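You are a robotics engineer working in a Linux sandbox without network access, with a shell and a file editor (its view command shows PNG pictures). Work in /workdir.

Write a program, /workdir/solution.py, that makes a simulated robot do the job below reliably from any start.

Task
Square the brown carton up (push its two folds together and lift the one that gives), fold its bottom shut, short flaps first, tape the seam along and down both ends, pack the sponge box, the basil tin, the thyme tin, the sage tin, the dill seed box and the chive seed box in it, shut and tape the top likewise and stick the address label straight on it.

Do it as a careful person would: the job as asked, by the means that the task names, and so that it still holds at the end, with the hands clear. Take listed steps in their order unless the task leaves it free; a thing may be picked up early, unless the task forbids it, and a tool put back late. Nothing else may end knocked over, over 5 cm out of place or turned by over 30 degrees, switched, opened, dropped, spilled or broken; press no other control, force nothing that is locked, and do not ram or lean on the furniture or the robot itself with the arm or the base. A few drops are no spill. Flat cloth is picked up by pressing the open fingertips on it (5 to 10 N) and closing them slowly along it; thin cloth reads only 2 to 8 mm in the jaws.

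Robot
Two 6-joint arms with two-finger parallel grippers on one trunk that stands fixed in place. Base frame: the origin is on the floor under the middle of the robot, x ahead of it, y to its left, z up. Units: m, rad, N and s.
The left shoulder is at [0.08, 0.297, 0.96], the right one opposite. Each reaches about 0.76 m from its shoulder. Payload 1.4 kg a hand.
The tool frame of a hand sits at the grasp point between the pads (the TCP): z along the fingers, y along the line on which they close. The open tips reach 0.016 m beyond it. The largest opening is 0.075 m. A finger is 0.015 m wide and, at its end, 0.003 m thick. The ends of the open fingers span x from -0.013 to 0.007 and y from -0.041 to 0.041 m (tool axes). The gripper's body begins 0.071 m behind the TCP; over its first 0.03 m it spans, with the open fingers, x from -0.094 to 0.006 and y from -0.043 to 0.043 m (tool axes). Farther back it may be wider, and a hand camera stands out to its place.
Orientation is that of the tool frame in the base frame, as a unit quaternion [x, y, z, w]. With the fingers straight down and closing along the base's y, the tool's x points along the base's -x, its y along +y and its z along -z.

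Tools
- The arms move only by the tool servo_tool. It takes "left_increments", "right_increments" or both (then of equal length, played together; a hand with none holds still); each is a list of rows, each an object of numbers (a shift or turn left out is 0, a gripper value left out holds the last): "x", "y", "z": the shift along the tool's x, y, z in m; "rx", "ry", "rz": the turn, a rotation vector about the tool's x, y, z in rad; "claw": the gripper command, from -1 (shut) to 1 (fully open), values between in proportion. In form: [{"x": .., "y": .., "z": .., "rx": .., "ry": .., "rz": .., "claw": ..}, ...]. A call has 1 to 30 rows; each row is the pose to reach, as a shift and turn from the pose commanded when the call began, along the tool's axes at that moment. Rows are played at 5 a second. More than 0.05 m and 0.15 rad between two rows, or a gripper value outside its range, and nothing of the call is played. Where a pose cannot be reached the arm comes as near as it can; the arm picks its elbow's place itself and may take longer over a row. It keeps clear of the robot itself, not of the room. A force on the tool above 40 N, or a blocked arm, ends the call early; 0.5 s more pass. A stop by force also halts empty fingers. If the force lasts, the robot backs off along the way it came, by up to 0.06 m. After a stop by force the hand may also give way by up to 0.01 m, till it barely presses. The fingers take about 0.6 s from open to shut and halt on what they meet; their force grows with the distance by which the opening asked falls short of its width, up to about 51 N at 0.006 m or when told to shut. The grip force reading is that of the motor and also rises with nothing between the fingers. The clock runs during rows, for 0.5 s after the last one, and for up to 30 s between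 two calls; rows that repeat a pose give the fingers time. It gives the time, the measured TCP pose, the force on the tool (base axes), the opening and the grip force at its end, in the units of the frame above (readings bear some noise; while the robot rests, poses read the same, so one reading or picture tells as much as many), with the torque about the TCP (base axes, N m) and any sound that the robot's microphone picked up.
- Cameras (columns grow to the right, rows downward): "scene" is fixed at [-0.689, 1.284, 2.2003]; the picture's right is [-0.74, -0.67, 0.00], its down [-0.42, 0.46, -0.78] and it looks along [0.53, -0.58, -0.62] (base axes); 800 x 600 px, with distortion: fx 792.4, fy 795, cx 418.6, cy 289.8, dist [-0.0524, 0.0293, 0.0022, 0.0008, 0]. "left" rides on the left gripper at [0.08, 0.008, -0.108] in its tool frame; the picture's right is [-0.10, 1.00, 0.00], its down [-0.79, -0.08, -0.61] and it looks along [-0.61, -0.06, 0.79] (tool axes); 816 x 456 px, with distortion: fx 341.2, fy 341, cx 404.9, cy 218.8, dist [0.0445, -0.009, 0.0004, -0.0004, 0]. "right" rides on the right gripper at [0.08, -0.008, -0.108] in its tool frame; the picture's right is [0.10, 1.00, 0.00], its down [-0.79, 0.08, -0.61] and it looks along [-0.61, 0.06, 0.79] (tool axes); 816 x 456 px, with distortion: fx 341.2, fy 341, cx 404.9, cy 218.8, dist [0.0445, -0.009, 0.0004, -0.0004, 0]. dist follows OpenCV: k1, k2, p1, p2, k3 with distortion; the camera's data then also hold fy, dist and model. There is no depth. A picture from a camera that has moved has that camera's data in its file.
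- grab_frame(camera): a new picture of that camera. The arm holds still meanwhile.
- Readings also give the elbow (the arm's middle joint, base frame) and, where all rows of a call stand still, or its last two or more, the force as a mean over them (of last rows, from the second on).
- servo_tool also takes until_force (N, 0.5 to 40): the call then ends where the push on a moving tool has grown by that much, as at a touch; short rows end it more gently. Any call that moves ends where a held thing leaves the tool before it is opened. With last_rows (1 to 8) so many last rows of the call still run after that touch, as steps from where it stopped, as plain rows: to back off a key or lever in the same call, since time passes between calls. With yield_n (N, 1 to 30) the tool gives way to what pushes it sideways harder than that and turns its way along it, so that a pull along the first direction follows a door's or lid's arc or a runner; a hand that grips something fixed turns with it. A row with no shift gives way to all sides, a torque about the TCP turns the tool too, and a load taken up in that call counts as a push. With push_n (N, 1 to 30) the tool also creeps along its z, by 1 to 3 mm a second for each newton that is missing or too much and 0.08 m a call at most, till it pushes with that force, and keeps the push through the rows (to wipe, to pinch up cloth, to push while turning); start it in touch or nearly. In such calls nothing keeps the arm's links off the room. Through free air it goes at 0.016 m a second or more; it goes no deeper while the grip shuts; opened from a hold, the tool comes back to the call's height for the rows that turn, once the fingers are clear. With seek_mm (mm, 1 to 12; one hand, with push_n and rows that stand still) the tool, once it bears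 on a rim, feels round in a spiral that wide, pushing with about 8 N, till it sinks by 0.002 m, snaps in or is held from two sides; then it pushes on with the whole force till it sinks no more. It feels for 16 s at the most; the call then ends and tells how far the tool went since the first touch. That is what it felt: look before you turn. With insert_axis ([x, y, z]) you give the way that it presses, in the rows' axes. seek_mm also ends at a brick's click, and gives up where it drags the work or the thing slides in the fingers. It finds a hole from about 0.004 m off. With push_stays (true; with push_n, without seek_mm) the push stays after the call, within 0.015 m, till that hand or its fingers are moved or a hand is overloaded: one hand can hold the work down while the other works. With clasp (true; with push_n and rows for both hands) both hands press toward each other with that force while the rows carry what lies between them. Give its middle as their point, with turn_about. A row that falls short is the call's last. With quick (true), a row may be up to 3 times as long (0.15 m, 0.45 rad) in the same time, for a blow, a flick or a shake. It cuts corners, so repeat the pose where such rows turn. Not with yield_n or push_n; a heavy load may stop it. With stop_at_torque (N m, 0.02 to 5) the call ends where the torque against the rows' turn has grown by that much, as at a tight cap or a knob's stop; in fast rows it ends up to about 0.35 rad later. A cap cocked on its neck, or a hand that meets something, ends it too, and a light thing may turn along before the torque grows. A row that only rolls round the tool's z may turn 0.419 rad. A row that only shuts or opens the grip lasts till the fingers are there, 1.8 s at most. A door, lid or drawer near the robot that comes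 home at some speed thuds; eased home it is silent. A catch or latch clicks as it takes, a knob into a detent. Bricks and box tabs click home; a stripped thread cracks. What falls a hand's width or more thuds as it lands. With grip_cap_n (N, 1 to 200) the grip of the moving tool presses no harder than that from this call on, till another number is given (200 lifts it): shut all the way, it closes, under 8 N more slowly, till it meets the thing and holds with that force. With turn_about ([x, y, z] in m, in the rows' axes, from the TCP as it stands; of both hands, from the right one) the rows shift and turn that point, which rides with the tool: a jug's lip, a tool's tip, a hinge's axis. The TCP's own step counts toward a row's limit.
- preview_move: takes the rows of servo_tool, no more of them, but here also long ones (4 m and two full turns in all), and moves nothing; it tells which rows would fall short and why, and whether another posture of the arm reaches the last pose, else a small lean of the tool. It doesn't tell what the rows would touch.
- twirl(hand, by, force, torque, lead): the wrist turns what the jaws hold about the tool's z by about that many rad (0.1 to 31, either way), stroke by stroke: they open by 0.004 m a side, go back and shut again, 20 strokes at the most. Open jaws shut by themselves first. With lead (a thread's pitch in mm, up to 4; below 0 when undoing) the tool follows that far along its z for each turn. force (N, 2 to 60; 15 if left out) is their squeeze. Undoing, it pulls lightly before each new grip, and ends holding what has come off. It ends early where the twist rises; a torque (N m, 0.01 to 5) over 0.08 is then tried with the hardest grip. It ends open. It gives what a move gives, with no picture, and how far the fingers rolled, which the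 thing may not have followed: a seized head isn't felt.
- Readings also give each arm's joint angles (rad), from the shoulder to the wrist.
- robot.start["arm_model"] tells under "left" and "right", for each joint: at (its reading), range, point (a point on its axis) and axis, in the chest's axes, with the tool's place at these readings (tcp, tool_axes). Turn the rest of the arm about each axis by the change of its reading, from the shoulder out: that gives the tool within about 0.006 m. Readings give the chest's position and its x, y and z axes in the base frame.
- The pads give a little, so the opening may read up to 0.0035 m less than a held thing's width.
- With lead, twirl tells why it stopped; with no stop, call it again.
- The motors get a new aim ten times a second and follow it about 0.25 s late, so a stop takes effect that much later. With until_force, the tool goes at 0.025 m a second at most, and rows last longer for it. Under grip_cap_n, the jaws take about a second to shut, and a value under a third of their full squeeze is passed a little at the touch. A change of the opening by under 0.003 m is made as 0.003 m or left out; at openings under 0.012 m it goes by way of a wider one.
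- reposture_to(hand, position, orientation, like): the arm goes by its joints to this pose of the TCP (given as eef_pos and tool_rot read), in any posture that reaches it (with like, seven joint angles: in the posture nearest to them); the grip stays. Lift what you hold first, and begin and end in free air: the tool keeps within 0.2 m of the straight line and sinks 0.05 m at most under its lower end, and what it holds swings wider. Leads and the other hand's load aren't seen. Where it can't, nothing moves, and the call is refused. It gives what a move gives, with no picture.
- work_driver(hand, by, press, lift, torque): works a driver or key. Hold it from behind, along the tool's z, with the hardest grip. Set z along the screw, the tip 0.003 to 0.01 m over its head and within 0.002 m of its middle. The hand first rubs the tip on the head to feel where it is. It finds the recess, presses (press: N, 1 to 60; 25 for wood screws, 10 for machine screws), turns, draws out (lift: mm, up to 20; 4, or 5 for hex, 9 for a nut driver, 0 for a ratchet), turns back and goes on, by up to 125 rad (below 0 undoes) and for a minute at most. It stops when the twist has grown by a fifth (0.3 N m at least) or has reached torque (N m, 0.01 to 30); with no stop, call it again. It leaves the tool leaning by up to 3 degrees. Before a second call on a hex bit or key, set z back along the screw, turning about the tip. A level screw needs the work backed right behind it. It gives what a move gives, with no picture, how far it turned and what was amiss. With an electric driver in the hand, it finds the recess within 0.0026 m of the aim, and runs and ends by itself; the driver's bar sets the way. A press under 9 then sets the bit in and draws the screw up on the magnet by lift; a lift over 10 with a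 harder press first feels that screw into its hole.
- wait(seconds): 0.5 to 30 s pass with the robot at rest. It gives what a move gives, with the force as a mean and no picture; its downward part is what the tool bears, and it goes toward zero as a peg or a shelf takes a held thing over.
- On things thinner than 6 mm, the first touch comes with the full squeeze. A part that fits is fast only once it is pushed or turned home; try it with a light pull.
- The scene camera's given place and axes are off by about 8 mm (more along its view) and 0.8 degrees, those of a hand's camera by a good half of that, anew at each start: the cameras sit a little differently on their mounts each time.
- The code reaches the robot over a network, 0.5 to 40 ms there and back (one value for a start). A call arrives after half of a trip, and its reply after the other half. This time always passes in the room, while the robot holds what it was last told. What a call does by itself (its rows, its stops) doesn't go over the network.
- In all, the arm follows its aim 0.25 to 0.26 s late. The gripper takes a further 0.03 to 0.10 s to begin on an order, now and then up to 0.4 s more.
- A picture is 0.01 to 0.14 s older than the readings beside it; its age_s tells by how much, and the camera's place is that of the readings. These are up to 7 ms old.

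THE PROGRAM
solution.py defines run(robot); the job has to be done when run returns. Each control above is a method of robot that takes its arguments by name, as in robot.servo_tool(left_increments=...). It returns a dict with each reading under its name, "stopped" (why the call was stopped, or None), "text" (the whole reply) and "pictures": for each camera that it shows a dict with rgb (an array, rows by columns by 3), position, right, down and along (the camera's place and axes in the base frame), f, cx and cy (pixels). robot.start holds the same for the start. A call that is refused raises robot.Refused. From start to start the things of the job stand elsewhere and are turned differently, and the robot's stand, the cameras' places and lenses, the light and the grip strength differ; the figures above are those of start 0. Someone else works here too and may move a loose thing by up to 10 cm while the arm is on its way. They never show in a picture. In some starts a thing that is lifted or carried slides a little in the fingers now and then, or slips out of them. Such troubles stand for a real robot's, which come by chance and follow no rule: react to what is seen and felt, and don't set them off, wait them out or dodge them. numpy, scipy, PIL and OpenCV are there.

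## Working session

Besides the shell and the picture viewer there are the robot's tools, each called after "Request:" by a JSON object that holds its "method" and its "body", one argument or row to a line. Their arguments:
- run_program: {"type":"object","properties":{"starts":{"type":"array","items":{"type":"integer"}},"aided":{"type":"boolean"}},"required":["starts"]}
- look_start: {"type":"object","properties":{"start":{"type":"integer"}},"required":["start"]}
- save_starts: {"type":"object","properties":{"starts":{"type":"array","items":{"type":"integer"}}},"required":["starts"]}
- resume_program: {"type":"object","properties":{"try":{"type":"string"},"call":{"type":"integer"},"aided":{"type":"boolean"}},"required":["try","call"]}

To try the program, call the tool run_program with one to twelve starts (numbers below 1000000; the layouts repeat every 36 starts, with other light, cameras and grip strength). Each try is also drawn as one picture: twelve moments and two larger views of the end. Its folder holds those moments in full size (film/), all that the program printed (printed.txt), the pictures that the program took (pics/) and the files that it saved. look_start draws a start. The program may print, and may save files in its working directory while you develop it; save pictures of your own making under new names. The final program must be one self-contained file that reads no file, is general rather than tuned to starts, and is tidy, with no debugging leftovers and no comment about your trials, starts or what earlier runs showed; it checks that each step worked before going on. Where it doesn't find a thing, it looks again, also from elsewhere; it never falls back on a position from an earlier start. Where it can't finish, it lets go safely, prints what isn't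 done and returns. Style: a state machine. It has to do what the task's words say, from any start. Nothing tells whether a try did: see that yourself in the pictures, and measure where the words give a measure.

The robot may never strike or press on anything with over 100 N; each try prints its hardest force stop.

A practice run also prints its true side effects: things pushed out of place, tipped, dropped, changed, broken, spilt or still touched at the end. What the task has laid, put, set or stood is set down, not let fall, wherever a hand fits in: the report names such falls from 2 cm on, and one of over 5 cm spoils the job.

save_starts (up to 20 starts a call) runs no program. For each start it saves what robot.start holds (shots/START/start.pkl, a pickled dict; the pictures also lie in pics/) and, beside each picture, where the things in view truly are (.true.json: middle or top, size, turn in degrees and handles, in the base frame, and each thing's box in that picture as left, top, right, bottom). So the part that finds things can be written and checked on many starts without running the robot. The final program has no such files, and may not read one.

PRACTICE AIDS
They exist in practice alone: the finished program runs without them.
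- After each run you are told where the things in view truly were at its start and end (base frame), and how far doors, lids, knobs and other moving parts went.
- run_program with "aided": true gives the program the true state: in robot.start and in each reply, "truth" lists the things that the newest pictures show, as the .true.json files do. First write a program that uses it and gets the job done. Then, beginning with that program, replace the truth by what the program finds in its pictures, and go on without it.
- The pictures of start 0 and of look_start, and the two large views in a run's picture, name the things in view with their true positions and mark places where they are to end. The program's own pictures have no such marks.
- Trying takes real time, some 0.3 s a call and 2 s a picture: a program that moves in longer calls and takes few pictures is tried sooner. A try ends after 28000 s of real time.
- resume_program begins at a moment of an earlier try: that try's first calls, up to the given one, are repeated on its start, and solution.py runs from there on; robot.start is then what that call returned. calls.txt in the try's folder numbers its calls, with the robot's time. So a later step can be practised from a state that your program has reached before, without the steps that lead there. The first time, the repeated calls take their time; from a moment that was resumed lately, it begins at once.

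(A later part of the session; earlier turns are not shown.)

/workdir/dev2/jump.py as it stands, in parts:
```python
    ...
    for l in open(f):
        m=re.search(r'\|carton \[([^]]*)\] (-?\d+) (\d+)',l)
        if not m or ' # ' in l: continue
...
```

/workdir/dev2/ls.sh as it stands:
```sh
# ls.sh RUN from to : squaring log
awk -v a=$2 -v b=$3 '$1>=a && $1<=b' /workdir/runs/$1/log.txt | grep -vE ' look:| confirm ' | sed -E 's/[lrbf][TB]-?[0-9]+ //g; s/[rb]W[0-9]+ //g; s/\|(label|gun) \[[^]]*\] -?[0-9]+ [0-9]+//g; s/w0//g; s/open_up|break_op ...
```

```bash
cd /workdir; bash dev2/ls.sh 108_start3 1545 1615 260; echo; bash dev2/ls.sh 107_start3 880 1000 230 | cut -c1-230
```

```text
1546.8 # carton n2 share 0.55 cpu 2 UPRIGHT [ 0.441 -0.091] yaw 10 open 88  dz 0 vs guess [1,1,1] ERR [-3,2,0]  87  
1546.8 # STATE fold_short 1
1546.8 # STATE fold_long 0
1556.0 fold_long:2088 lW87 [0.519,-0.076,0.792] -80 90  l[548,-71,874]F[6,-4,-1] r[372,-244,979]F[2,-1,-1]w75
1563.8 fold_long:2088 lW87 [0.519,-0.076,0.792] -80 90  l[548,-71,872]F[4,-2,-1] r[339,-105,909]F[5,0,1]
1568.2 fold_long:2089 lW87 [0.519,-0.076,0.792] -80 90  l[544,-73,877]F[-8,3,0] r[339,-105,909]F[3,0,0]
1574.4 fold_long:2090 [0.513,-0.074,0.792] -78 90  l[526,-74,873]F[4,-1,1] r[413,-97,846]F[-3,1,7]
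1587.4 fold_long:2092 lW87 [0.513,-0.074,0.792] -78 90  l[547,-71,873]F[3,-2,1] r[364,-100,929]F[3,-1,0]
1604.8 # carton n2 share 0.57 cpu 2 UPRIGHT [ 0.399 -0.101] yaw 29 open 88  dz 3 vs guess [-43,-3,20] ERR [-3,2,0]  87  
1604.8 # STATE fold_long 1
1611.5 shove:1895 lW87 [0.468,-0.061,0.792] -61 90  l[332,23,846]F[-2,4,0] r[337,-221,980]F[0,0,1]w75

884.3 swing:2249 lW87 [0.367,0.013,0.866] -89 90  l[380,145,863]F[0,0,2] r[394,-127,865]F[-1,-1,1]
887.8 swing:2251 lW88 [0.373,0.007,0.866] -88 90  l[380,119,871]F[-4,12,4] r[396,-104,873]F[0,-11,1]
892.8 swing:2252 lW88 [0.388,0.01,0.951] -87 139  l[397,122,940]F[-1,5,-1] r[412,-102,940]F[-5,-6,-1]
898.4 swing:2253 lW88 [0.452,0.01,0.897] -87 178  l[451,120,878]F[-7,7,-1] r[466,-101,877]F[-2,-6,0]
899.9 swing:2254 lW87 [0.456,0.01,0.895] -87 180  l[454,146,873]F[2,0,0] r[465,-125,873]F[8,2,0]
909.9 # carton n2 share 0.46 cpu 4 ON_SIDE [0.455 0.013] yaw 5 open 89  dz 3 vs guess [-3,2,5] ERR [-3,0,0]  87  
909.9 # STATE turn 0
917.2 swing:2249 lW87 [0.458,0.016,0.895] -85 180  l[392,143,817]F[3,0,-2] r[352,-132,965]F[1,0,1]w75
921.6 swing:2249 lW87 [0.458,0.016,0.895] -85 180  l[393,142,818]F[1,1,-2] r[427,-128,819]F[0,0,2]
924.9 swing:2251 lW88 [0.462,0.014,0.895] -85 180 l[397,118,826]F[-6,13,5] r[423,-103,823]F[1,-12,3]
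928.7 swing:2252 lW88 [0.486,0.017,0.835] -84 89 l[403,119,882]F[-6,6,0] r[429,-103,884]F[-6,-7,-1]
937.3 swing:2253 lW88 [0.518,0.022,0.794] -83 90 l[431,122,840]F[-6,6,1] r[461,-99,840]F[-6,-8,0]
938.9 swing:2254 lW88 [0.517,0.023,0.792] -83 90 l[427,146,833]F[1,-1,-1] r[463,-124,835]F[7,2,-2]
949.6 # carton n2 share 0.49 cpu 4 UPRIGHT [0.44  0.009] yaw 7 open 87  dz 3 vs guess [-5,-2,1] ERR [-3,-1,0]  88  
949.6 # STATE turn 0
949.6 # STATE pack 0
957.8 shove:1895 lW88 [0.518,0.023,0.792] -83 90  l[424,151,847]F[4,0,0] r[377,-138,980]F[1,-1,-1]w75
962.2 shove:1895 lW88 [0.518,0.023,0.792] -83 90  l[424,150,847]F[3,1,-1] r[456,-131,850]F[0,-2,3]
965.9 shove:1896 lW88 [0.519,0.022,0.792] -83 90 l[427,122,825]F[-4,4,1] r[453,-103,826]F[-1,-3,2]
969.4 shove:1898 lW88 [0.527,0.082,0.792] -108 90 l[490,210,824]F[3,2,1] r[414,-4,826]F[-3,-6,1]
973.1 shove:1900 lW88 [0.527,0.082,0.792] -108 90 l[500,234,847]F[0,0,-2] r[406,-32,847]F[0,1,-3]
988.4 # carton n2 share 0.49 cpu 4 UPRIGHT [0.418 0.122] yaw -34 open 87  dz 3 vs guess [-39,7,-14] ERR [-4,-2,0]  88  
```

```bash
cd /workdir; cat src/e_zmodels.py
```

```text
# ------------------------------------------------------------------ fitting shapes to pictures
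# A shape is a list of convex solids and their poses, in a frame that stands on the table.

PRINT = 0.0001  # half the height of a solid that stands for a patch of colour


class Solid:
    """An upright prism: the planes of its faces, and points along its edges with the step from one to the next."""

    def __init__(self, outline, half_height, edged=True):
        self.outline = outline
        low, high = (np.c_[outline, np.full(len(outline), z)] for z in (-half_height, half_height))
        self.planes = np.unique(ConvexHull(np.r_[low, high]).equations.round(6), axis=0)
        points, steps = [], []
        for a, b in zip(np.r_[low, high, low], np.r_[np.roll(low, 1, 0), np.roll(high, 1, 0), high]):
            count = round(norm(b - a) / 0.008) * edged
            points += [a + (b - a) * (k + 0.5) / count for k in range(count)]
            steps += [(b - a) / max(count, 1)] * count
        self.points, self.steps = np.reshape(points, (-1, 3)), np.reshape(steps, (-1, 3))
        self.printed = np.full(len(points), half_height == PRINT)


@functools.lru_cache(maxsize=None)
def block(x, y, z):
    return Solid(vec((-x, -y), (x, -y), (x, y), (-x, y)), z)


@functools.lru_cache(maxsize=None)
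def drum(radius, z):
    angles = np.linspace(0, 2 * np.pi, min(32, int(radius / 0.0008)), endpoint=False)
    return Solid(radius * np.c_[np.cos(angles), np.sin(angles)], z)


def first_hits(shape, eye, rays):
    """At which multiple of its length each ray meets the shape or the table, and the surface's normal there."""
    depth, normals = np.where(rays[:, 2] < 0, (TABLE - 0.001 - eye[2]) / np.minimum(rays[:, 2], -1e-9), 1e9), np.tile(Z, (len(rays), 1))
    for solid, T in shape:
        faces = solid.planes[:, :3] @ T[:3, :3].T
        toward = rays @ faces.T
        crossing = -(faces @ (eye - T[:3, 3]) + solid.planes[:, 3]) / np.where(toward == 0, 1e-12, toward)
        entries = np.where(toward < 0, crossing, -np.inf)
        entry = entries.max(1)
        hit = (entry > 0) & (entry < depth) & (entry < np.where(toward < 0, np.inf, crossing).min(1))
        depth[hit], normals[hit] = entry[hit], faces[entries[hit].argmax(1)]
    return depth, normals


def edge_points(shape):
    """Points on the edges of a shape, and the next point after each."""
    return np.concatenate([apply(T, [solid.points, solid.points + solid.steps]) for solid, T in shape], axis=1)


def showing(shape, points, printed, view):
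    """Which of these edge points a view shows as an edge."""
    eye = view.pose[:3, 3]
    rays = points[0] - eye
    length, aside = norm(rays, axis=1), np.cross(rays, points[1] - points[0])
    aside *= (1.2 / view.lens[0, 0] * length / (norm(aside, axis=1) + 1e-12))[:, None]
    seen = np.flatnonzero((1 - first_hits(shape, eye, rays)[0]) * length < 0.001)
    both = rays[seen] + aside[seen], rays[seen] - aside[seen]
    (depth, normals), (depth2, normals2) = (first_hits(shape, eye, side) for side in both)
    step = ((both[0] * depth[:, None] - both[1] * depth2[:, None]) * normals).sum(1)
    return seen[((normals * normals2).sum(1) < 0.9) | (np.abs(step) > 0.002) | printed[seen]]


def in_picture(view, points):
    """Edge points' pixels, their edges' normals and direction numbers, and the length that each stands for."""
    pixels, ahead = view.project(points)
    along = ahead - pixels
    angle = np.arctan2(along[..., 0], -along[..., 1])
    return (pixels, np.stack([np.cos(angle), np.sin(angle)], -1), np.rint(angle * BINS / np.pi).astype(int) % BINS,
            np.minimum(norm(along, axis=-1), 12))


def lookup(maps, directions, pixels):
    column, row = (np.clip(np.rint(pixels[..., k]), 0, maps.shape[-1 - k] - 1).astype(int) for k in (0, 1))
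    return maps[directions, row, column]


class Fit:
    """A model, which is a function from values to a shape, laid over some views."""

    def __init__(self, model, values, views):
        self.model, self.values, self.views = model, np.array(values, float), views
        shape = model(self.values)
        self.points, self.counts = edge_points(shape), [len(solid.points) for solid, _ in shape]
        printed = np.concatenate([solid.printed for solid, _ in shape])
        self.seen = [showing(shape, self.points, printed, view) for view in views]

    def support(self, points=None, width=1.3):
        """How many pixels of the model's edges the pictures bear out."""
        total, points = 0, self.points if points is None else points
        for view, seen in zip(self.views, self.seen):
            pixels, _, directions, lengths = in_picture(view, points[..., seen, :])
            total += (lookup(view.evidence(width), directions, pixels) * lengths).sum(-1) / 100
        return total

    def score(self):
        return self.support()

    def extent(self):
        """How many pixels of the model's edges are in sight."""
        sights = [in_picture(view, self.points[:, seen]) for view, seen in zip(self.views, self.seen)]
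        return sum(lookup(view.free[None], 0, sight[0]) @ sight[3] for view, sight in zip(self.views, sights))

    @property
    def share(self):
        return self.score / (self.extent + 50)

    @property
    def merit(self):
        """Edges that the pictures should show and don't count against a fit."""
        return self.score - 0.17 * self.extent

    def at(self, values):
        return Fit(self.model, values, self.views)

    def swept(self, reach, turn, count, width=4):
        """The likeliest places within reach for a model whose first values are x, y and yaw."""
        pivot = self.points[0].mean(0) * (1, 1, 0)
        size = norm((self.points[0] - pivot)[:, :2], axis=1).max()
        pitch = 0.0045 * width * np.median([norm(view.pose[:3, 3] - self.points[0].mean(0)) for view in self.views])
        steps = [step * np.arange(-(span // step), span // step + 1) for span, step in ((reach, pitch), (reach, pitch), (turn, 1.4 * pitch / size))]
        shifts = grid(steps[0], steps[1], [0])
        few = copy.copy(self)
        used = np.unique(np.concatenate([seen[::3] for seen in self.seen]))
        few.seen = [np.flatnonzero(np.isin(used, seen[::3])) for seen in self.seen]
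        turned = [(self.points[:, None, used] - pivot) @ Rz(a).T + pivot for a in steps[2]]
        scores = np.stack([few.support(points + shifts[:, None], width) for points in turned], -1).reshape(tuple(map(len, steps)))
        peaks = np.argwhere(scores == maximum_filter(scores, 3))
        fits = []
        for i, j, k in peaks[np.argsort(-scores[tuple(peaks.T)])[:count]]:
            place = Rz(steps[2][k]) @ (vec(*self.values[:2], 0) - pivot) + pivot
            fits.append(self.at([place[0] + steps[0][i], place[1] + steps[1][j], self.values[2] + steps[2][k], *self.values[3:]]))
        return fits

    def only(self, solid):
        """The fit of one of the model's solids."""
        first, count = np.cumsum([0, *self.counts])[solid], self.counts[solid]
        part = copy.copy(self)
        part.seen = [seen[(seen >= first) & (seen < first + count)] for seen in self.seen]
        return part

    def scanned(self, index, choices, margin=0, solid=None):
        """The fit with one of its values changed to the best of some choices; one far from it must be better by a margin."""
        def changed(choice):
            return self.at(np.r_[self.values[:index], choice, self.values[index + 1:]])

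        def worth(choice):
            fit = changed(choice) if solid is None else changed(choice).only(solid)
            return fit.support(width=2) - 0.2 * fit.extent - margin * min(abs(choice - self.values[index]) / rad(15), 1)

        choice = max([self.values[index], *choices], key=worth)
        return changed(max(choice + np.linspace(-0.5, 0.5, 5) * (choices[1] - choices[0]), key=worth))

    def polished(self, sizes, reaches=(7, 4, 3, 2)):
        """Draw the model's edges onto the nearest ones in the pictures; sizes tell how unsure the values are."""
        fit, sizes = self, np.array(sizes, float)
        for reach in reaches:
            moved = np.array([edge_points(self.model(fit.values + 0.01 * change))[0] for change in np.diag(sizes)])
            offsets, slopes, misses, weights = np.arange(-reach, reach + 0.1, 0.5), [], [], []
            for view, seen in zip(fit.views, fit.seen):
                pixels, normals, directions, lengths = in_picture(view, fit.points[:, seen])
                distance = lookup(view.edge_distance, directions[:, None], pixels[:, None] + offsets[:, None] * normals[:, None])
                pull = (distance <= 2) * np.exp(-2 * (offsets / reach) ** 2)
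                pull = pull * (np.abs(offsets - offsets[pull.argmax(1)][:, None]) <= 1)
                misses.append(pull @ offsets / (pull.sum(1) + 1e-9))
                weights.append(lengths / 30 * pull.any(1))
                slopes.append(((view.project(moved[:, seen]) - pixels) * normals).sum(-1).T / 0.01)
            slopes, misses, weights = map(np.concatenate, (slopes, misses, weights))
            change = np.zeros(len(sizes))
            for _ in range(5):
                weighted = slopes.T * weights / (1 + ((misses - slopes @ change) * 3 / reach) ** 2)
                change = np.linalg.solve(weighted @ slopes + np.eye(len(sizes)), weighted @ misses)
            fit = fit.at(fit.values + change * sizes)
        return fit

    def refined(self, sizes):
        """Polish the fit, and see if it has not caught on edges that run close by the right ones."""
        fit = self.polished(sizes)
        return best([fit] + [other.polished(sizes, (3, 2, 2)) for other in fit.swept(0.014, 0, 2, width=1.3)])


def placed(values):
    """A model's first values are x, y, yaw and how much too high it seems to be."""
    return standing_at(*values[:3], TABLE + values[3])


def best(fits):
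    return max(fits, key=lambda fit: fit.merit)


# The carton's body has z along its walls toward its bottom; its turn about y, and its middle's height, in each lie.
CONTENTS = Solid(block(WALL - BOARD, END - BOARD, 1).outline, 0.035, edged=False)
LIES = {Lie.TUBE: (-90, None), Lie.BOTTOM_UP: (0, 0.126), Lie.ON_SIDE: (90, WALL), Lie.UPRIGHT: (180, 0.0525)}


def carton_shape(lie, values):
    """The four upper flaps, the walls and the other flaps, from its place, opening and upper flaps' angles."""
    turn, height = LIES[lie]
    over = (WALL - BOARD) * vec(np.sin(values[4]), -np.cos(values[4]), 0)
    body = placed(values) @ pose((0, over[1], BOARD + over[0]) if lie is Lie.TUBE else Z * height, Ry(rad(turn)))
    along = Y * (END - BOARD)
    ring = [over - along, over + along, along - over, -along - over]
    upper, others = [], []
    for k in (2, 1, 0, 3) if lie is Lie.UPRIGHT else range(4):
        a, b, short = ring[k], ring[(k + 1) % 4], k % 2
        wall = body @ pose((a + b) / 2, Rz(np.arctan2(*(b - a)[1::-1]) - np.pi / 2)) @ pose(X * BOARD / 2)
        half = (WALL if short else END) - BOARD
        others.append((block(BOARD / 2, half, 0.0505 - short * BOARD), wall))
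        for top in (False, True):
            is_upper = top == (lie is Lie.UPRIGHT)
            shut = not top and lie in (Lie.ON_SIDE, Lie.UPRIGHT)
            angle = np.pi / 2 if shut else values[5 + len(upper)] if is_upper else 0
            hinge = wall @ pose(R=Rx(np.pi * top)) @ pose(Z * (0.0505 - short * BOARD), Ry(-angle))
            (upper if is_upper else others).append((block(BOARD / 2, half - 0.002, FLAP / 2), hinge @ pose(Z * FLAP / 2)))
    if lie is Lie.UPRIGHT:
        others.append((CONTENTS, placed(values) @ pose(Z * 0.035)))
    if lie is Lie.ON_SIDE or min(values[5::2]) > SHUT:
        others.append((block(TAPE, END, PRINT), body @ pose(Z * (-0.0525 if lie is Lie.UPRIGHT else 0.0525))))
    return upper + others


def carton_fit(carton, views):
    values = np.r_[carton.place[:2, 3], yaw_of(carton.place), 0, carton.opening, carton.flaps]
    return Fit(functools.partial(carton_shape, carton.lie), values, views)


def carton_of(fit):
    return Carton(standing_at(*fit.values[:2], wrap(fit.values[2])), fit.model.args[0], fit.values[4], fit.values[5:])


def carton_in(views, guesses, reach):
    """The best fit within reach of the guesses, with the flaps that stand free set as they are seen."""
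    def sizes(fit):
        carton = carton_of(fit)
        free = carton.lie in (Lie.BOTTOM_UP, Lie.UPRIGHT) and not carton.shut
        return np.r_[0.01, 0.01, 0.05, 0.002, 0.04, 1e-6 + 0.05 * free * vec(1, carton.gaping, 1, carton.gaping)]

    guesses = [*guesses, *(replace(guess, flaps=SPRUNG) for guess in guesses if guess.shut),
               *(replace(guess, opening=opening) for guess in guesses for opening in rad((2, 15, 30, 55, 85))
                 if guess.lie is Lie.TUBE and abs(opening - guess.opening) > rad(6))]
    fits = [fit for guess in guesses for fit in carton_fit(guess, views).swept(reach, 0.15 + 4 * reach, 4)]
    fit = best(fit.polished(sizes(fit)) for fit in fits)
    carton = carton_of(fit)
    if carton.lie is Lie.TUBE:
        fit = fit.scanned(4, rad(range(2, 130, 4)))
    elif carton.lie is not Lie.ON_SIDE and not carton.shut:
        for flap in (0, 2):
            fit = fit.scanned(5 + flap, rad(range(-12, 70 if carton.flaps[1::2].max() > rad(40) else 25, 6)), 50, flap)
        for flap in (1, 3) if carton_of(fit).gaping else ():
            fit = fit.scanned(5 + flap, rad(range(-12, 105, 6)), 30, flap)
    return fit.refined(sizes(fit))


def rigid(parts, base=0.0):
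    return lambda values: [(solid, raised(placed(values), base) @ T) for solid, T in parts]


def fitted(model, views, starts, reach, turn, sizes=(0.005, 0.005, 0.05, 0.002)):
    """The best fit of a rigid model near some starts, each of them x, y and yaw."""
    return best(fit.polished(sizes) for start in starts for fit in Fit(model, (*start, 0), views).swept(reach, turn, 3))


def spotted(views, spots, middle, reach, yaws=(0,), count=1):
    """The likeliest x, y and yaw near a middle for a thing that has spots, each given as its tint and its place over the table."""
    cell = 0.004
    steps = np.arange(-1, 1, cell / (reach + 0.13)) * (reach + 0.13)
    cells, scores = grid(steps + middle[0], steps + middle[1], [TABLE]), 0
    for tint, place in spots:
        pixels = [view.project(cells + Z * place[2]) for view in views]
        votes = sum(lookup(view.likeness(tint)[None], 0, at) / 100 for view, at in zip(views, pixels))
        sights = sum(lookup(view.free[None], 0, at) for view, at in zip(views, pixels))
        votes = np.sqrt(cv2.GaussianBlur((votes / (sights + 0.3)).reshape(len(steps), -1), (0, 0), 0.014 / cell))
        scores += np.array([np.roll(votes, -np.rint(Rz(yaw) @ place / cell).astype(int)[:2], (0, 1)) for yaw in yaws])
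    scores *= np.hypot(*np.meshgrid(steps, steps)) < reach
    peaks = np.argwhere(scores == maximum_filter(scores, 7))
    peaks = peaks[np.argsort(-scores[tuple(peaks.T)])[:count]]
    return [vec(middle[0] + steps[i], middle[1] + steps[j], yaws[k]) for k, i, j in peaks if scores[k, i, j] > 0.2 * len(spots)]


GREEN = (-0.41, -0.41)
GUN_PARTS = [(drum(0.0545, 0.024), pose((0.034, 0.0095, 0))), (drum(0.038, PRINT), pose((0.034, 0.0095, 0.024))),
             (block(0.063, 0.0105, 0.0135), pose((-0.0925, -0.017, 0.002))), (drum(0.011, 0.024), pose(ROLLER))]
GUN_SPOTS = [(GREEN, vec(0.034, 0.0105, 0.06)), (GREEN, vec(-0.05, -0.017, 0.045)), (GREEN, vec(-0.11, -0.017, 0.045))]
SHEET = block(*LABEL[:2], PRINT)


def gun_in(views, guess, reach, height=0.002):
    yaw = yaw_of(guess)
    starts = [(*guess[:2, 3], yaw), *spotted(views, GUN_SPOTS, guess[:2, 3], reach, yaw + rad(range(-60, 61, 10)), 2)]
    return fitted(rigid(GUN_PARTS, GUN_HEIGHT - TABLE), views, starts, 0.025, 0.2, (0.005, 0.005, 0.05, height))


def held_in(views, model, starts, sizes):
    """The best fit of a thing in the hand, from the likeliest of some values."""
    fits = sorted((Fit(model, values, views) for values in starts), key=lambda fit: -fit.support(width=4))
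    return best(fit.polished(sizes, (10, 7, 4, 3, 2)) for fit in fits[:5])


def poster_in(views, marks):
    """The leaflet leans back, and bears most of the marks that stand high over the table."""
    marks = marks[(marks[:, 2] > TABLE + 0.06) & (marks[:, 0] > 0.5)] - TABLE * Z

    def on_plane(yaw):
        local = marks @ Rz(yaw) @ Ry(POSTER_LEAN)
        return local[np.abs(local[:, 0] - np.sort(local[:, 0])[len(local) // 2]) < 0.004]

    if len(marks) < 20:
        raise Trouble('too little was seen of the leaflet')
    yaw = max(rad(range(-40, 41)), key=lambda yaw: len(on_plane(yaw)))
    local = on_plane(yaw)
    foot = Rz(yaw) @ (local[:, 0].mean() / np.cos(POSTER_LEAN), np.percentile(local[:, 1], (2, 98)).mean(), 0)
    model = rigid([(block(0.001, 0.21, 0.15), pose(R=Ry(POSTER_LEAN)) @ pose(Z * 0.15))])
    return fitted(model, views, [(*foot[:2], yaw)], 0.04, 0.03)


def tray_in(views, middle, reach):
    spots = [(ware.tint, vec(*ware.on_tray, 0.009 + 0.25 * ware.size[2])) for ware in WARES]
    starts = spotted(views, spots, middle, reach, rad(range(-180, 180, 5)))
    if not starts:
        raise Trouble('the goods are not to be seen')
    return fitted(rigid([(block(*TRAY), pose(Z * TRAY[2]))]), views, starts, 0.025, 0.15)


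def ware_parts(ware):
    """A ware and the print on its top."""
    middle, top = (pose(Z * ware.size[2] * part) for part in (0.5, 1))
    if ware.round:
        return [(drum(*ware.size[1:] / 2), middle), (drum(0.0178, PRINT), top), (drum(0.0217, PRINT), top)]
    short, long = np.sort(ware.size[:2] / 2)
    return [(block(*ware.size / 2), middle),
            (block(0.885 * long, 0.62 * short, PRINT), top @ pose(R=Rz(np.pi / 2 * ware.size[:2].argmax())) @ pose(Y * 0.24 * short))]


def ware_in(views, ware, near, reach, tray):
    """The best fit of a ware, on the tray or off it, or None if nothing has its colour."""
    fits, sizes = [], (0.005, 0.005, 0.1, 0.002)
    for x, y, _ in spotted(views, [(ware.tint, Z * (0.009 + 0.7 * ware.size[2]))], near, reach, count=2):
        for base in {0.009 * (box_distance(vec((x, y, TRAY_TOP)), tray, TRAY)[0] < rim) for rim in (0.0001, 0.02)}:
            for yaw in [0] if ware.round else rad(range(0, 360, 45)):
                fits += Fit(rigid(ware_parts(ware), base), (x, y, yaw, 0), views).swept(0.03, 0 if ware.round else 0.45, 3)
    fits = sorted((fit.polished(sizes) for fit in fits), key=lambda fit: -fit.merit)
    return best(fit.refined(sizes) for fit in fits[:6]) if fits else None


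def shades(fit, points, normal):
    """The warmth and the brightness that each view shows at points on a face of the shape; nan where they are hidden."""
    shape, found = fit.model(fit.values), []
    for view in fit.views:
        eye, pixels = view.pose[:3, 3], view.project(points)
        rays = points - eye
        seen = lookup(view.free[None], 0, pixels) & (first_hits(shape, eye, rays)[0] > 0.97) & (-rays @ normal > 0.3 * norm(rays, axis=1))
        red, green, blue = np.log(lookup(np.moveaxis(cv2.blur(view.rgb, (3, 3)), 2, 0), [[0], [1], [2]], pixels) + 5.0)
        found.append(np.where(seen, [red - blue, (red + green + blue) / 3], np.nan))
    return np.stack(found, 1)
```

```bash
cd /workdir; for r in 108_start9 108_start3 107_start14 107_start17 108_start16 108_start18 108_start19 107_start13 107_start15; do echo $r; grep -E "swing:225[1-3]" runs/$r/log.txt | sed -E 's/ (l|r|f|b)(T|B|W)-?[0-9]+//g; s/\|tape.*\] [0-9-]+ [0-9]+//; s/\|gun.*\] [0-9-]+ [0-9]+ l\[/ l[/; s/\|carton //; s/w0//g; s/, /,/g' | tail -n +4 | cut -c1-150; done
```

```text
108_start9
926.6 swing:2251 [0.452,0.011,0.895] -87 180 |label [0.577,-0.497,0.824] -97 0 l[392,117,826]F[1,11,2] r[413,-106,822]F[-1,-10,1]
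930.3 swing:2252 [0.457,0.012,0.903] -85 168 |label [0.577,-0.497,0.824] -97 0 l[396,119,884]F[-5,6,0] r[420,-105,884]F[-4,-7,0]
936.3 swing:2253 [0.468,0.013,0.895] -85 180 |label [0.577,-0.497,0.824] -97 0 l[419,119,844]F[-4,8,3] r[445,-102,845]F[-7,-8,2]
961.6 swing:2251 [0.474,0.016,0.895] -86 180 |label [0.577,-0.497,0.824] -97 0 l[411,120,825]F[1,10,3] r[437,-101,823]F[-1,-11,1]
965.4 swing:2252 [0.479,0.016,0.907] -85 170 |label [0.577,-0.497,0.824] -97 0 l[415,123,883]F[-6,5,0] r[444,-99,885]F[-7,-6,0]
971.4 swing:2253 [0.494,0.02,0.895] -84 180 |label [0.577,-0.497,0.824] -97 0 l[438,124,844]F[-8,8,2] r[470,-96,845]F[5,-8,5]
995.7 swing:2251 [0.507,0.021,0.895] -84 180 |label [0.577,-0.497,0.824] -97 0 l[442,124,827]F[-5,12,3] r[467,-97,826]F[4,-11,2]
999.5 swing:2252 [0.529,0.024,0.829] -85 87 |label [0.577,-0.497,0.824] -97 0 l[449,126,883]F[-6,6,-2] r[474,-96,884]F[-8,-8,-1]
1005.6 swing:2253 [0.559,0.026,0.792] -85 90 |label [0.577,-0.497,0.824] -97 0 l[475,128,841]F[-8,7,2] r[501,-93,843]F[-8,-8,2]
108_start3
902.1 swing:2251 [0.459,0.01,0.895] -85 180 l[396,115,826]F[-4,12,5] r[422,-107,821]F[2,-10,2]
905.9 swing:2252 [0.475,0.011,0.907] -86 158 l[400,117,884]F[-3,6,0] r[429,-105,885]F[-6,-7,-1]
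911.9 swing:2253 [0.479,0.014,0.895] -85 180 l[422,120,847]F[-6,8,4] r[452,-102,846]F[-7,-8,3]
938.4 swing:2251 [0.489,0.015,0.895] -85 180 |label [0.5,-0.455,0.824] -86 0 l[426,120,827]F[-6,12,5] r[451,-102,824]F[2,-10,3]
942.2 swing:2252 [0.519,0.019,0.845] -84 96 |label [0.5,-0.455,0.824] -86 0 l[431,121,884]F[-5,6,0] r[458,-102,883]F[1,-7,0]
950.9 swing:2253 [0.543,0.022,0.793] -84 90 |label [0.5,-0.455,0.824] -86 0 l[459,124,839]F[-7,7,1] r[487,-97,839]F[2,-6,-1]
107_start14
850.7 swing:2251 [0.435,0.014,0.895] -88 180  l[377,122,823]F[-2,12,5] r[395,-102,823]F[-2,-10,1]
854.5 swing:2252 [0.44,0.015,0.901] -87 171  l[384,125,880]F[-6,6,0] r[400,-100,884]F[-4,-7,-1]
860.5 swing:2253 [0.452,0.017,0.895] -87 180  l[405,125,842]F[-6,8,4] r[424,-99,846]F[-6,-8,2]
885.3 swing:2251 [0.464,0.02,0.895] -86 180 l[404,126,823]F[2,11,3] r[424,-97,827]F[1,-13,4]
889.0 swing:2252 [0.501,0.023,0.863] -86 109 l[408,127,879]F[-4,5,0] r[431,-97,885]F[-6,-7,-1]
895.0 swing:2253 [0.521,0.024,0.794] -86 90 l[439,129,836]F[-4,6,1] r[462,-95,839]F[-8,-6,1]
107_start17
883.2 swing:2251 [0.428,-0.028,0.895] -89 180 |label [0.452,-0.448,0.824] -84 0 l[376,80,825]F[-3,11,4] r[386,-144,822]F[2,-11,1]
887.0 swing:2252 [0.441,-0.028,0.905] -89 161 |label [0.452,-0.448,0.824] -84 0 l[380,81,881]F[-4,8,0] r[393,-143,884]F[-5,-6,0]
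893.1 swing:2253 [0.449,-0.026,0.895] -88 180 |label [0.452,-0.448,0.824] -84 0 l[404,81,843]F[-3,8,4] r[418,-141,844]F[-6,-8,3]
920.5 swing:2251 [0.462,-0.026,0.895] -90 180 |label [0.452,-0.448,0.824] -84 0 l[410,82,826]F[1,12,5] r[416,-141,823]F[-5,-7,2]
924.3 swing:2252 [0.494,-0.023,0.853] -88 100 |label [0.452,-0.448,0.824] -84 0 l[413,83,882]F[-6,7,-1] r[422,-141,884]F[-5,-6,-1]
930.3 swing:2253 [0.52,-0.021,0.798] -88 92 |label [0.452,-0.448,0.824] -84 0 l[444,84,837]F[-4,6,0] r[453,-140,839]F[-7,-6,1]
108_start16
945.3 swing:2251 [0.436,-0.015,0.895] -88 180  l[382,92,823]F[-1,9,3] r[392,-131,824]F[-3,-11,4]
949.1 swing:2252 [0.467,-0.014,0.841] -88 91 |label [0.505,-0.407,0.824] -100 0 l[388,93,882]F[-5,7,-1] r[401,-130,884]F[-6,-7,0]
955.1 swing:2253 [0.498,-0.01,0.799] -88 92  l[417,94,840]F[-6,7,0] r[432,-129,839]F[-6,-6,-1]
108_start18
864.3 swing:2251 [0.428,-0.033,0.895] -88 180 |label [0.407,-0.489,0.824] -81 0 l[373,73,826]F[-1,10,7] r[383,-149,821]F[1,-12,3]
868.0 swing:2252 [0.457,-0.029,0.848] -86 96 |label [0.407,-0.489,0.824] -81 0 l[376,74,884]F[-3,8,0] r[389,-149,881]F[1,-7,1]
874.0 swing:2253 [0.483,-0.027,0.798] -86 91 |label [0.407,-0.489,0.824] -81 0 l[405,76,838]F[-5,6,0] r[420,-147,838]F[-5,-6,0]
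108_start19
920.5 swing:2251 [0.426,-0.029,0.895] -89 180 |label [0.386,-0.524,0.824] -99 0 l[368,78,825]F[-2,12,2] r[383,-145,821]F[-2,-11,1]
924.3 swing:2252 [0.457,-0.029,0.903] -90 142 |label [0.386,-0.524,0.824] -99 0 l[371,80,882]F[-4,7,0] r[391,-144,880]F[0,-6,0]
930.3 swing:2253 [0.48,-0.029,0.799] -89 92 |label [0.386,-0.524,0.824] -99 0 l[401,79,841]F[-6,7,1] r[420,-143,835]F[-5,-7,0]
107_start13
870.9 swing:2251 [0.425,-0.032,0.895] -88 180 |label [0.402,-0.449,0.824] -90 0 l[370,75,827]F[-4,12,4] r[383,-149,823]F[-2,-12,4]
874.7 swing:2252 [0.457,-0.029,0.847] -88 96 |label [0.402,-0.449,0.824] -90 0 l[377,77,882]F[-5,8,0] r[391,-148,882]F[-5,-6,0]
880.7 swing:2253 [0.483,-0.028,0.799] -87 92 |label [0.402,-0.449,0.824] -90 0 l[405,77,837]F[-5,7,0] r[421,-147,839]F[-5,-7,0]
107_start15
883.7 swing:2251 [0.427,-0.029,0.895] -87 180 l[369,78,826]F[-2,12,4] r[386,-146,821]F[0,-11,1]
887.5 swing:2252 [0.456,-0.025,0.837] -86 91 l[375,80,881]F[-3,7,1] r[391,-145,881]F[-4,-7,0]
893.5 swing:2253 [0.484,-0.022,0.792] -85 90 l[402,81,837]F[-5,8,0] r[421,-142,837]F[-5,-6,0]
```

```bash
cd /workdir; for r in 108_start9 108_start3 107_start14 107_start17 108_start16  108_start19 ; do echo $r; grep -E "swing:225[1-2]" runs/$r/log.txt | sed -E 's/\|(gun|label) \[[^]]*\] -?[0-9]+ [0-9]+//g; s/\|carton //; s/w0//g; s/, /,/g; s/ (l|r|f|b)(B|W)-?[0-9]+//g' | cut -c1-170; done; sed -n 1,142p src/b_arms.py
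```

```text
108_start9
889.8 swing:2251 lT0 rT-0 [0.374,0.011,0.866] -88 90  l[378,122,872]F[-1,12,4] r[394,-101,873]F[-1,-12,4]
894.8 swing:2252 lT0 rT-0 [0.388,0.012,0.948] -87 143  l[392,123,940]F[-6,6,-1] r[409,-100,940]F[-5,-6,-1]
926.6 swing:2251 bT1 fT-1 lT0 rT-0 [0.452,0.011,0.895] -87 180  l[392,117,826]F[1,11,2] r[413,-106,822]F[-1,-10,1]
930.3 swing:2252 fT-1 lT0 rT-0 [0.457,0.012,0.903] -85 168  l[396,119,884]F[-5,6,0] r[420,-105,884]F[-4,-7,0]
961.6 swing:2251 bT1 fT-1 lT0 rT-0 [0.474,0.016,0.895] -86 180  l[411,120,825]F[1,10,3] r[437,-101,823]F[-1,-11,1]
965.4 swing:2252 fT-1 lT0 rT-0 [0.479,0.016,0.907] -85 170  l[415,123,883]F[-6,5,0] r[444,-99,885]F[-7,-6,0]
995.7 swing:2251 bT1 fT-1 lT1 rT1 [0.507,0.021,0.895] -84 180  l[442,124,827]F[-5,12,3] r[467,-97,826]F[4,-11,2]
999.5 swing:2252 bT1 fT-1 lT1 rT2 [0.529,0.024,0.829] -85 87  l[449,126,883]F[-6,6,-2] r[474,-96,884]F[-8,-8,-1]
108_start3
860.3 swing:2251 lT1 rT-0 [0.375,0.009,0.866] -87 90  l[380,121,872]F[-2,10,1] r[398,-102,873]F[-2,-10,1]
865.3 swing:2252 lT1 rT-0 [0.387,0.01,0.948] -86 136  l[394,123,940]F[-7,8,-1] r[412,-101,938]F[-4,-8,-2]
902.1 swing:2251 bT1 fT-1 lT0 rT-0 [0.459,0.01,0.895] -85 180 l[396,115,826]F[-4,12,5] r[422,-107,821]F[2,-10,2]
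905.9 swing:2252 bT1 fT-1 lT0 rT-0 [0.475,0.011,0.907] -86 158 l[400,117,884]F[-3,6,0] r[429,-105,885]F[-6,-7,-1]
938.4 swing:2251 bT1 fT-1 lT1 rT-0 [0.489,0.015,0.895] -85 180  l[426,120,827]F[-6,12,5] r[451,-102,824]F[2,-10,3]
942.2 swing:2252 bT1 fT-1 lT1 rT0 [0.519,0.019,0.845] -84 96  l[431,121,884]F[-5,6,0] r[458,-102,883]F[1,-7,0]
107_start14
814.7 swing:2251 lT1 rT-0 [0.353,0.013,0.866] -87 90  l[361,125,869]F[-1,11,0] r[377,-99,872]F[-2,-12,0]
819.7 swing:2252 lT1 rT-0 [0.369,0.014,0.951] -88 141  l[375,127,936]F[-5,6,-2] r[391,-99,940]F[-5,-6,-1]
850.7 swing:2251 bT1 fT-1 lT1 rT-0 [0.435,0.014,0.895] -88 180  l[377,122,823]F[-2,12,5] r[395,-102,823]F[-2,-10,1]
854.5 swing:2252 fT-1 lT1 rT-0 [0.44,0.015,0.901] -87 171  l[384,125,880]F[-6,6,0] r[400,-100,884]F[-4,-7,-1]
885.3 swing:2251 bT1 fT-1 lT1 rT0 [0.464,0.02,0.895] -86 180 l[404,126,823]F[2,11,3] r[424,-97,827]F[1,-13,4]
889.0 swing:2252 bT1 fT-1 lT1 rT0 [0.501,0.023,0.863] -86 109 l[408,127,879]F[-4,5,0] r[431,-97,885]F[-6,-7,-1]
107_start17
845.0 swing:2251 fT-2 lT0 rT-0 [0.343,-0.03,0.866] -88 90  l[357,81,873]F[-1,11,0] r[364,-143,870]F[-3,-11,4]
850.0 swing:2252 lT0 rT-0 [0.357,-0.03,0.951] -88 139  l[370,82,938]F[-5,7,-1] r[379,-142,940]F[-3,-7,0]
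883.2 swing:2251 bT1 fT-1 lT0 rT-0 [0.428,-0.028,0.895] -89 180  l[376,80,825]F[-3,11,4] r[386,-144,822]F[2,-11,1]
887.0 swing:2252 fT-1 lT0 rT-0 [0.441,-0.028,0.905] -89 161  l[380,81,881]F[-4,8,0] r[393,-143,884]F[-5,-6,0]
920.5 swing:2251 bT1 fT-1 lT0 rT0 [0.462,-0.026,0.895] -90 180  l[410,82,826]F[1,12,5] r[416,-141,823]F[-5,-7,2]
924.3 swing:2252 bT1 fT-1 lT0 rT0 [0.494,-0.023,0.853] -88 100  l[413,83,882]F[-6,7,-1] r[422,-141,884]F[-5,-6,-1]
108_start16
909.8 swing:2251 lT1 rT-0 [0.356,-0.016,0.866] -87 90   l[364,96,873]F[-2,10,5] r[377,-127,871]F[0,-10,0]
914.8 swing:2252 lT1 rT-0 [0.368,-0.014,0.949] -87 137  l[378,98,941]F[-6,6,-2] r[389,-125,941]F[-5,-6,-2]
945.3 swing:2251 bT1 fT-1 lT1 rT-0 [0.436,-0.015,0.895] -88 180   l[382,92,823]F[-1,9,3] r[392,-131,824]F[-3,-11,4]
949.1 swing:2252 bT1 fT-1 lT1 rT-0 [0.467,-0.014,0.841] -88 91  l[388,93,882]F[-5,7,-1] r[401,-130,884]F[-6,-7,0]
108_start19
883.7 swing:2251 lT0 rT-0 [0.344,-0.032,0.866] -88 90  l[353,80,873]F[-1,12,4] r[367,-143,870]F[2,-11,0]
888.7 swing:2252 lT0 rT-0 [0.358,-0.03,0.952] -87 146  l[368,83,940]F[-5,8,-1] r[379,-142,938]F[-3,-6,-2]
920.5 swing:2251 bT1 fT-1 lT2 rT0 [0.426,-0.029,0.895] -89 180  l[368,78,825]F[-2,12,2] r[383,-145,821]F[-2,-11,1]
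924.3 swing:2252 fT-1 lT2 rT0 [0.457,-0.029,0.903] -90 142  l[371,80,882]F[-4,7,0] r[391,-144,880]F[0,-6,0]
# ------------------------------------------------------------------ the arms

LEFT, RIGHT = HANDS = ('left', 'right')
SIDE = {LEFT: 1.0, RIGHT: -1.0}
OTHER = {LEFT: RIGHT, RIGHT: LEFT}
DOWN = np.diag([-1.0, 1.0, -1.0])
LIMITS = np.array([[-2.58, 3.02], [-1.536, 2.06], [0.035, 3.054], [-1.536, 1.536], [0.035, 3.107], [-2.06, 2.06]])
UPPER_ARM, FOREARM, WRIST_LINK = 0.264, vec(-0.06, 0, 0.245), 0.074
WRIST_TO_TCP = vec(0.044, 0, 0.1663)
FINGERTIP = vec(0, 0, 0.016)
JAW = 0.075
STIFFNESS = vec(350, 350, 300, 11, 10.5, 11)
STRETCHED = 0.72  # with its elbow bent less, an arm takes seconds to settle where its motors say it is
RESTING = vec(0, 0.2, 1.7, 1.24, 1.57, 0)
LEVERS = vec(0.45, 0.45, 0.35, 0.25, 0.2, 0.15)


def shoulder(hand):
    return vec(0.06, 0.3 * SIDE[hand], 0.96)


def chain(hand, q):
    """The joints' places, the wrist link's orientation and the tool pose."""
    mirror = -SIDE[hand]
    A = Rz(mirror * q[0])
    top = shoulder(hand) + 0.02 * A[:, 0]
    elbow = top + A @ Ry(q[1])[:, 2] * UPPER_ARM
    knuckle = elbow + A @ Ry(q[1] + q[2]) @ FOREARM
    link = A @ Ry(q[1] + q[2] + q[3])
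    wrist = knuckle + link[:, 2] * WRIST_LINK
    R = link @ Rx(mirror * (q[4] - np.pi / 2)) @ Rz(mirror * q[5])
    return (top, elbow, knuckle, wrist), link, pose(wrist + R @ WRIST_TO_TCP, R)


def forward(hand, q):
    return chain(hand, q)[2]


def solve(hand, T):
    """Joint angles for a tool pose, and how far each, and the arm's stretch, keeps from its limit."""
    mirror, R = -SIDE[hand], T[:3, :3]
    wrist = T[:3, 3] - R @ WRIST_TO_TCP - shoulder(hand)
    azimuth = np.arctan2(wrist[1], wrist[0])
    M = Rz(-azimuth) @ R
    pitch = wrap(np.arctan2(M[0, 2], M[2, 2]) - 2.1) + 2.1
    out = np.hypot(*wrist[:2]) - 0.02 - WRIST_LINK * np.sin(pitch)
    up = wrist[2] - WRIST_LINK * np.cos(pitch)
    a, b, d = UPPER_ARM, norm(FOREARM), np.hypot(out, up)
    bend = np.arccos(np.clip((d * d - a * a - b * b) / (2 * a * b), -1, 1))
    lift = np.arctan2(out, up) - np.arctan2(b * np.sin(bend), a + b * np.cos(bend))
    elbow = bend + np.arctan2(-FOREARM[0], FOREARM[2])
    swing = np.arcsin(np.clip(-M[1, 2], -1, 1))
    q = vec(mirror * azimuth, lift, elbow, pitch - lift - elbow, mirror * swing + np.pi / 2,
            mirror * np.arctan2(M[1, 0], M[1, 1]))
    return q, np.r_[np.minimum(q - LIMITS[:, 0], LIMITS[:, 1] - q), (a + b - 0.002 - d) * 10]


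def inverse(hand, T):
    q, margins = solve(hand, T)
    return q, margins.min()


def joint_axes(hand, q):
    (top, elbow, knuckle, wrist), link, T = chain(hand, q)
    mirror, across = -SIDE[hand], link[:, 1]
    origins = np.array([shoulder(hand), top, elbow, knuckle, wrist, wrist])
    return origins, np.array([mirror * Z, across, across, across, mirror * link[:, 0], mirror * T[:3, 2]]), T


def torques(hand, q, point, force):
    origins, directions, _ = joint_axes(hand, q)
    return np.cross(directions, point - origins) @ force


RESTING_LEVERS = {hand: torques(hand, RESTING, forward(hand, RESTING)[:3, 3], np.eye(3)).T for hand in HANDS}


def droop(hand, q):
    """What the arm's own weight bends each joint beyond its reading."""
    origins, directions, T = joint_axes(hand, q)
    centres = np.r_[(origins[1:4] + origins[2:5]) / 2, [origins[4], origins[4] + T[:3, :3] @ vec(0.005, 0, 0.07)]]
    weights = 9.81 * vec(1.4, 1.0, 0.45, 0.4, 0.75) * (np.arange(1, 6) >= np.arange(6)[:, None])
    moments = weights @ centres - weights.sum(1)[:, None] * origins
    torque = (np.cross(Z, moments) * directions).sum(1)
    return rad(vec(0, 0.03, 0.03, 0.3, 0.3, 0) * torque + vec(0, 0.05, 0.1, 0.15, 0.15, 0.15) * np.tanh(torque / 0.05))


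def actual(hand, q, errors):
    """The tool's pose at readings q, given the joints' errors and the tool's shift in the resting posture."""
    return shifted(forward(hand, q + errors[:6] + droop(hand, q)), errors[6:9] - RESTING_LEVERS[hand] @ errors[:6])


def pressing(hand, T, force, point=FINGERTIP):
    """The pose to command so that the soft arm stands at T while a point of the tool exerts a force."""
    q = inverse(hand, T)[0]
    bent = q + torques(hand, q, apply(T, point), np.asarray(force, float)) / STIFFNESS
    return forward(hand, bent) @ inv(forward(hand, q)) @ T


def reachable(hand, T):
    """T itself, or the pose nearest to it that the arm can take."""
    q, margin = inverse(hand, T)
    if margin > 0.008:
        return T

    def miss(q):
        P = forward(hand, q)
        return np.r_[P[:3, 3] - T[:3, 3], 0.015 * rotvec(P[:3, :3] @ T[:3, :3].T)]

    low, high = LIMITS[:, 0] + 0.008, LIMITS[:, 1] - 0.008
    low[2] = 0.45
    return forward(hand, least_squares(miss, np.clip(q, low + 1e-4, high - 1e-4), bounds=(low, high), max_nfev=25).x)


@functools.lru_cache(maxsize=None)
def hand_parts(width):
    """Spheres round each finger, the plate behind them, the motor and the camera, in the tool's frame."""
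    steps = np.linspace(0, 1, 7)[:, None]
    fingers = [np.concatenate([vec(x0, side * (width / 2 + y0), 0.016) * (1 - steps) + vec(x1, side * (width / 2 + y1), -0.056) * steps
                               for x0, x1 in ((0.007, 0.007), (-0.004, -0.045), (-0.014, -0.096))
                               for y0, y1 in ((0, 0), (0.003, 0.028))]) for side in (-1, 1)]
    slide = 0.045 + 0.28 * width
    plate = grid(np.linspace(-0.094, 0.006, 5), np.linspace(-slide, slide, 5), (-0.06, -0.086))
    camera = apply(pose((0.087, 0, -0.117), Ry(-0.656)), grid((-0.012, 0.012), (-0.02, 0, 0.02), (-0.003, 0.003)))
    return [*map(balls, fingers), balls(plate), balls(grid([-0.044], [0], (-0.11, -0.14, -0.17)), 0.032),
            balls(np.r_[grid((0, 0.025, 0.05), [0], [-0.123]), camera], 0.012)]


def arm_parts(hand, q):
    """The tool's pose, and spheres round the upper arm, the forearm and the wrist."""
    (top, elbow, knuckle, wrist), link, T = chain(hand, q)
    steps, back = np.linspace(0, 1, 7)[:, None], link[:, 0]
    return T, [balls(top + (elbow - top) * steps[2:], 0.05), balls(elbow + (knuckle - elbow) * steps[1:], 0.045),
               balls([wrist, wrist - 0.04 * back, wrist - 0.07 * back, (knuckle + wrist) / 2 - 0.06 * back], 0.036)]


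def camera_mount(hand, errors=np.zeros(15)):
    side = SIDE[hand]
    R = axes((-0.609, -0.059 * side, 0.791), (-0.097 * side, 0.9953, 0))
    return pose((0.08, 0.008 * side, -0.1077), R) @ nudge(errors[9:])
```

```bash
cd /workdir; cat dev2/cn.sh; bash dev2/cn.sh 108_start9; cat dev2/ed.py; cat dev2/y3.py; git -C /workdir status 2>&1 | head -3; cp -r src old/src_ctx18; grep -n "0.004 \* side" -r old/*/g_touches.py dev/*.py dev2/*.py | head
```

```text
#!/bin/bash
# cn.sh RUN : call numbers of the state marks
python3 - "$1" <<'PY'
import sys,pickle,re
r='/workdir/runs/'+sys.argv[1]; calls=[(int(l.split()[0]),float(l.split()[1])) for l in open(r+'/calls.txt') if re.match(r'\d+ [\d.]+ s',l)]
print(' '.join(f"{m['tag'].lower()}@{m['clock']:.0f}={min(calls,key=lambda c:abs(c[1]-m['clock']))[0]}" for m in pickle.load(open(r+'/marks3.pkl','rb'))))
PY
open@155=100 open@232=116 open@311=143 square@321=145 square@375=160 stand@375=160 stand@426=175 fold_short@426=175 fold_short@495=197 fold_long@495=197 fold_long@555=213 fold_long@606=227 tape@606=227 check_tape@800=307 turn@844=323 turn@911=346 turn@946=358 turn@982=370 turn@1016=382 pack@1016=382 pack@1126=423 pack@1180=445 pack@1235=466 pack@1288=487 pack@1346=509 pack@1399=531 fold_short@1399=531 fold_short@1510=567 fold_long@1510=567 fold_long@1568=583 fold_long@1616=597 tape@1616=597 check_tape@1795=666 return_gun@1838=682 return_gun@1863=695 label@1863=695 label@1947=727 done@1947=727
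def sub(f,a,b):
    f='/workdir/'+f; s=open(f).read(); assert s.count(a)==1,(f,a,s.count(a)); open(f,'w').write(s.replace(a,b))
def between(f,a,z,b):
    f='/workdir/'+f; s=open(f).read(); assert s.count(a)==1,(f,a,s.count(a)); i=s.index(a); j=s.index(z,i+1) if z else len(s); open(f,'w').write(s[:i]+b+s[j:])

def run(robot):
    job=begin(robot); g=job.rig; job.until=(State.FOLD_LONG,)
    if robot.start['clock']>0: job.eyes.find_carton()
    job.carry_out(); print('END',job.state.name,round(g.reply['clock']),brief(list(g.truth.values())))
bash: line 550: git: command not found
old/src_ctx18/g_touches.py:128:    return {hand: (fingertip((x - 0.004 * side, side * (END + 0.002 + gap), z), leaning(hand, rad(38), rad(pitch))),
```

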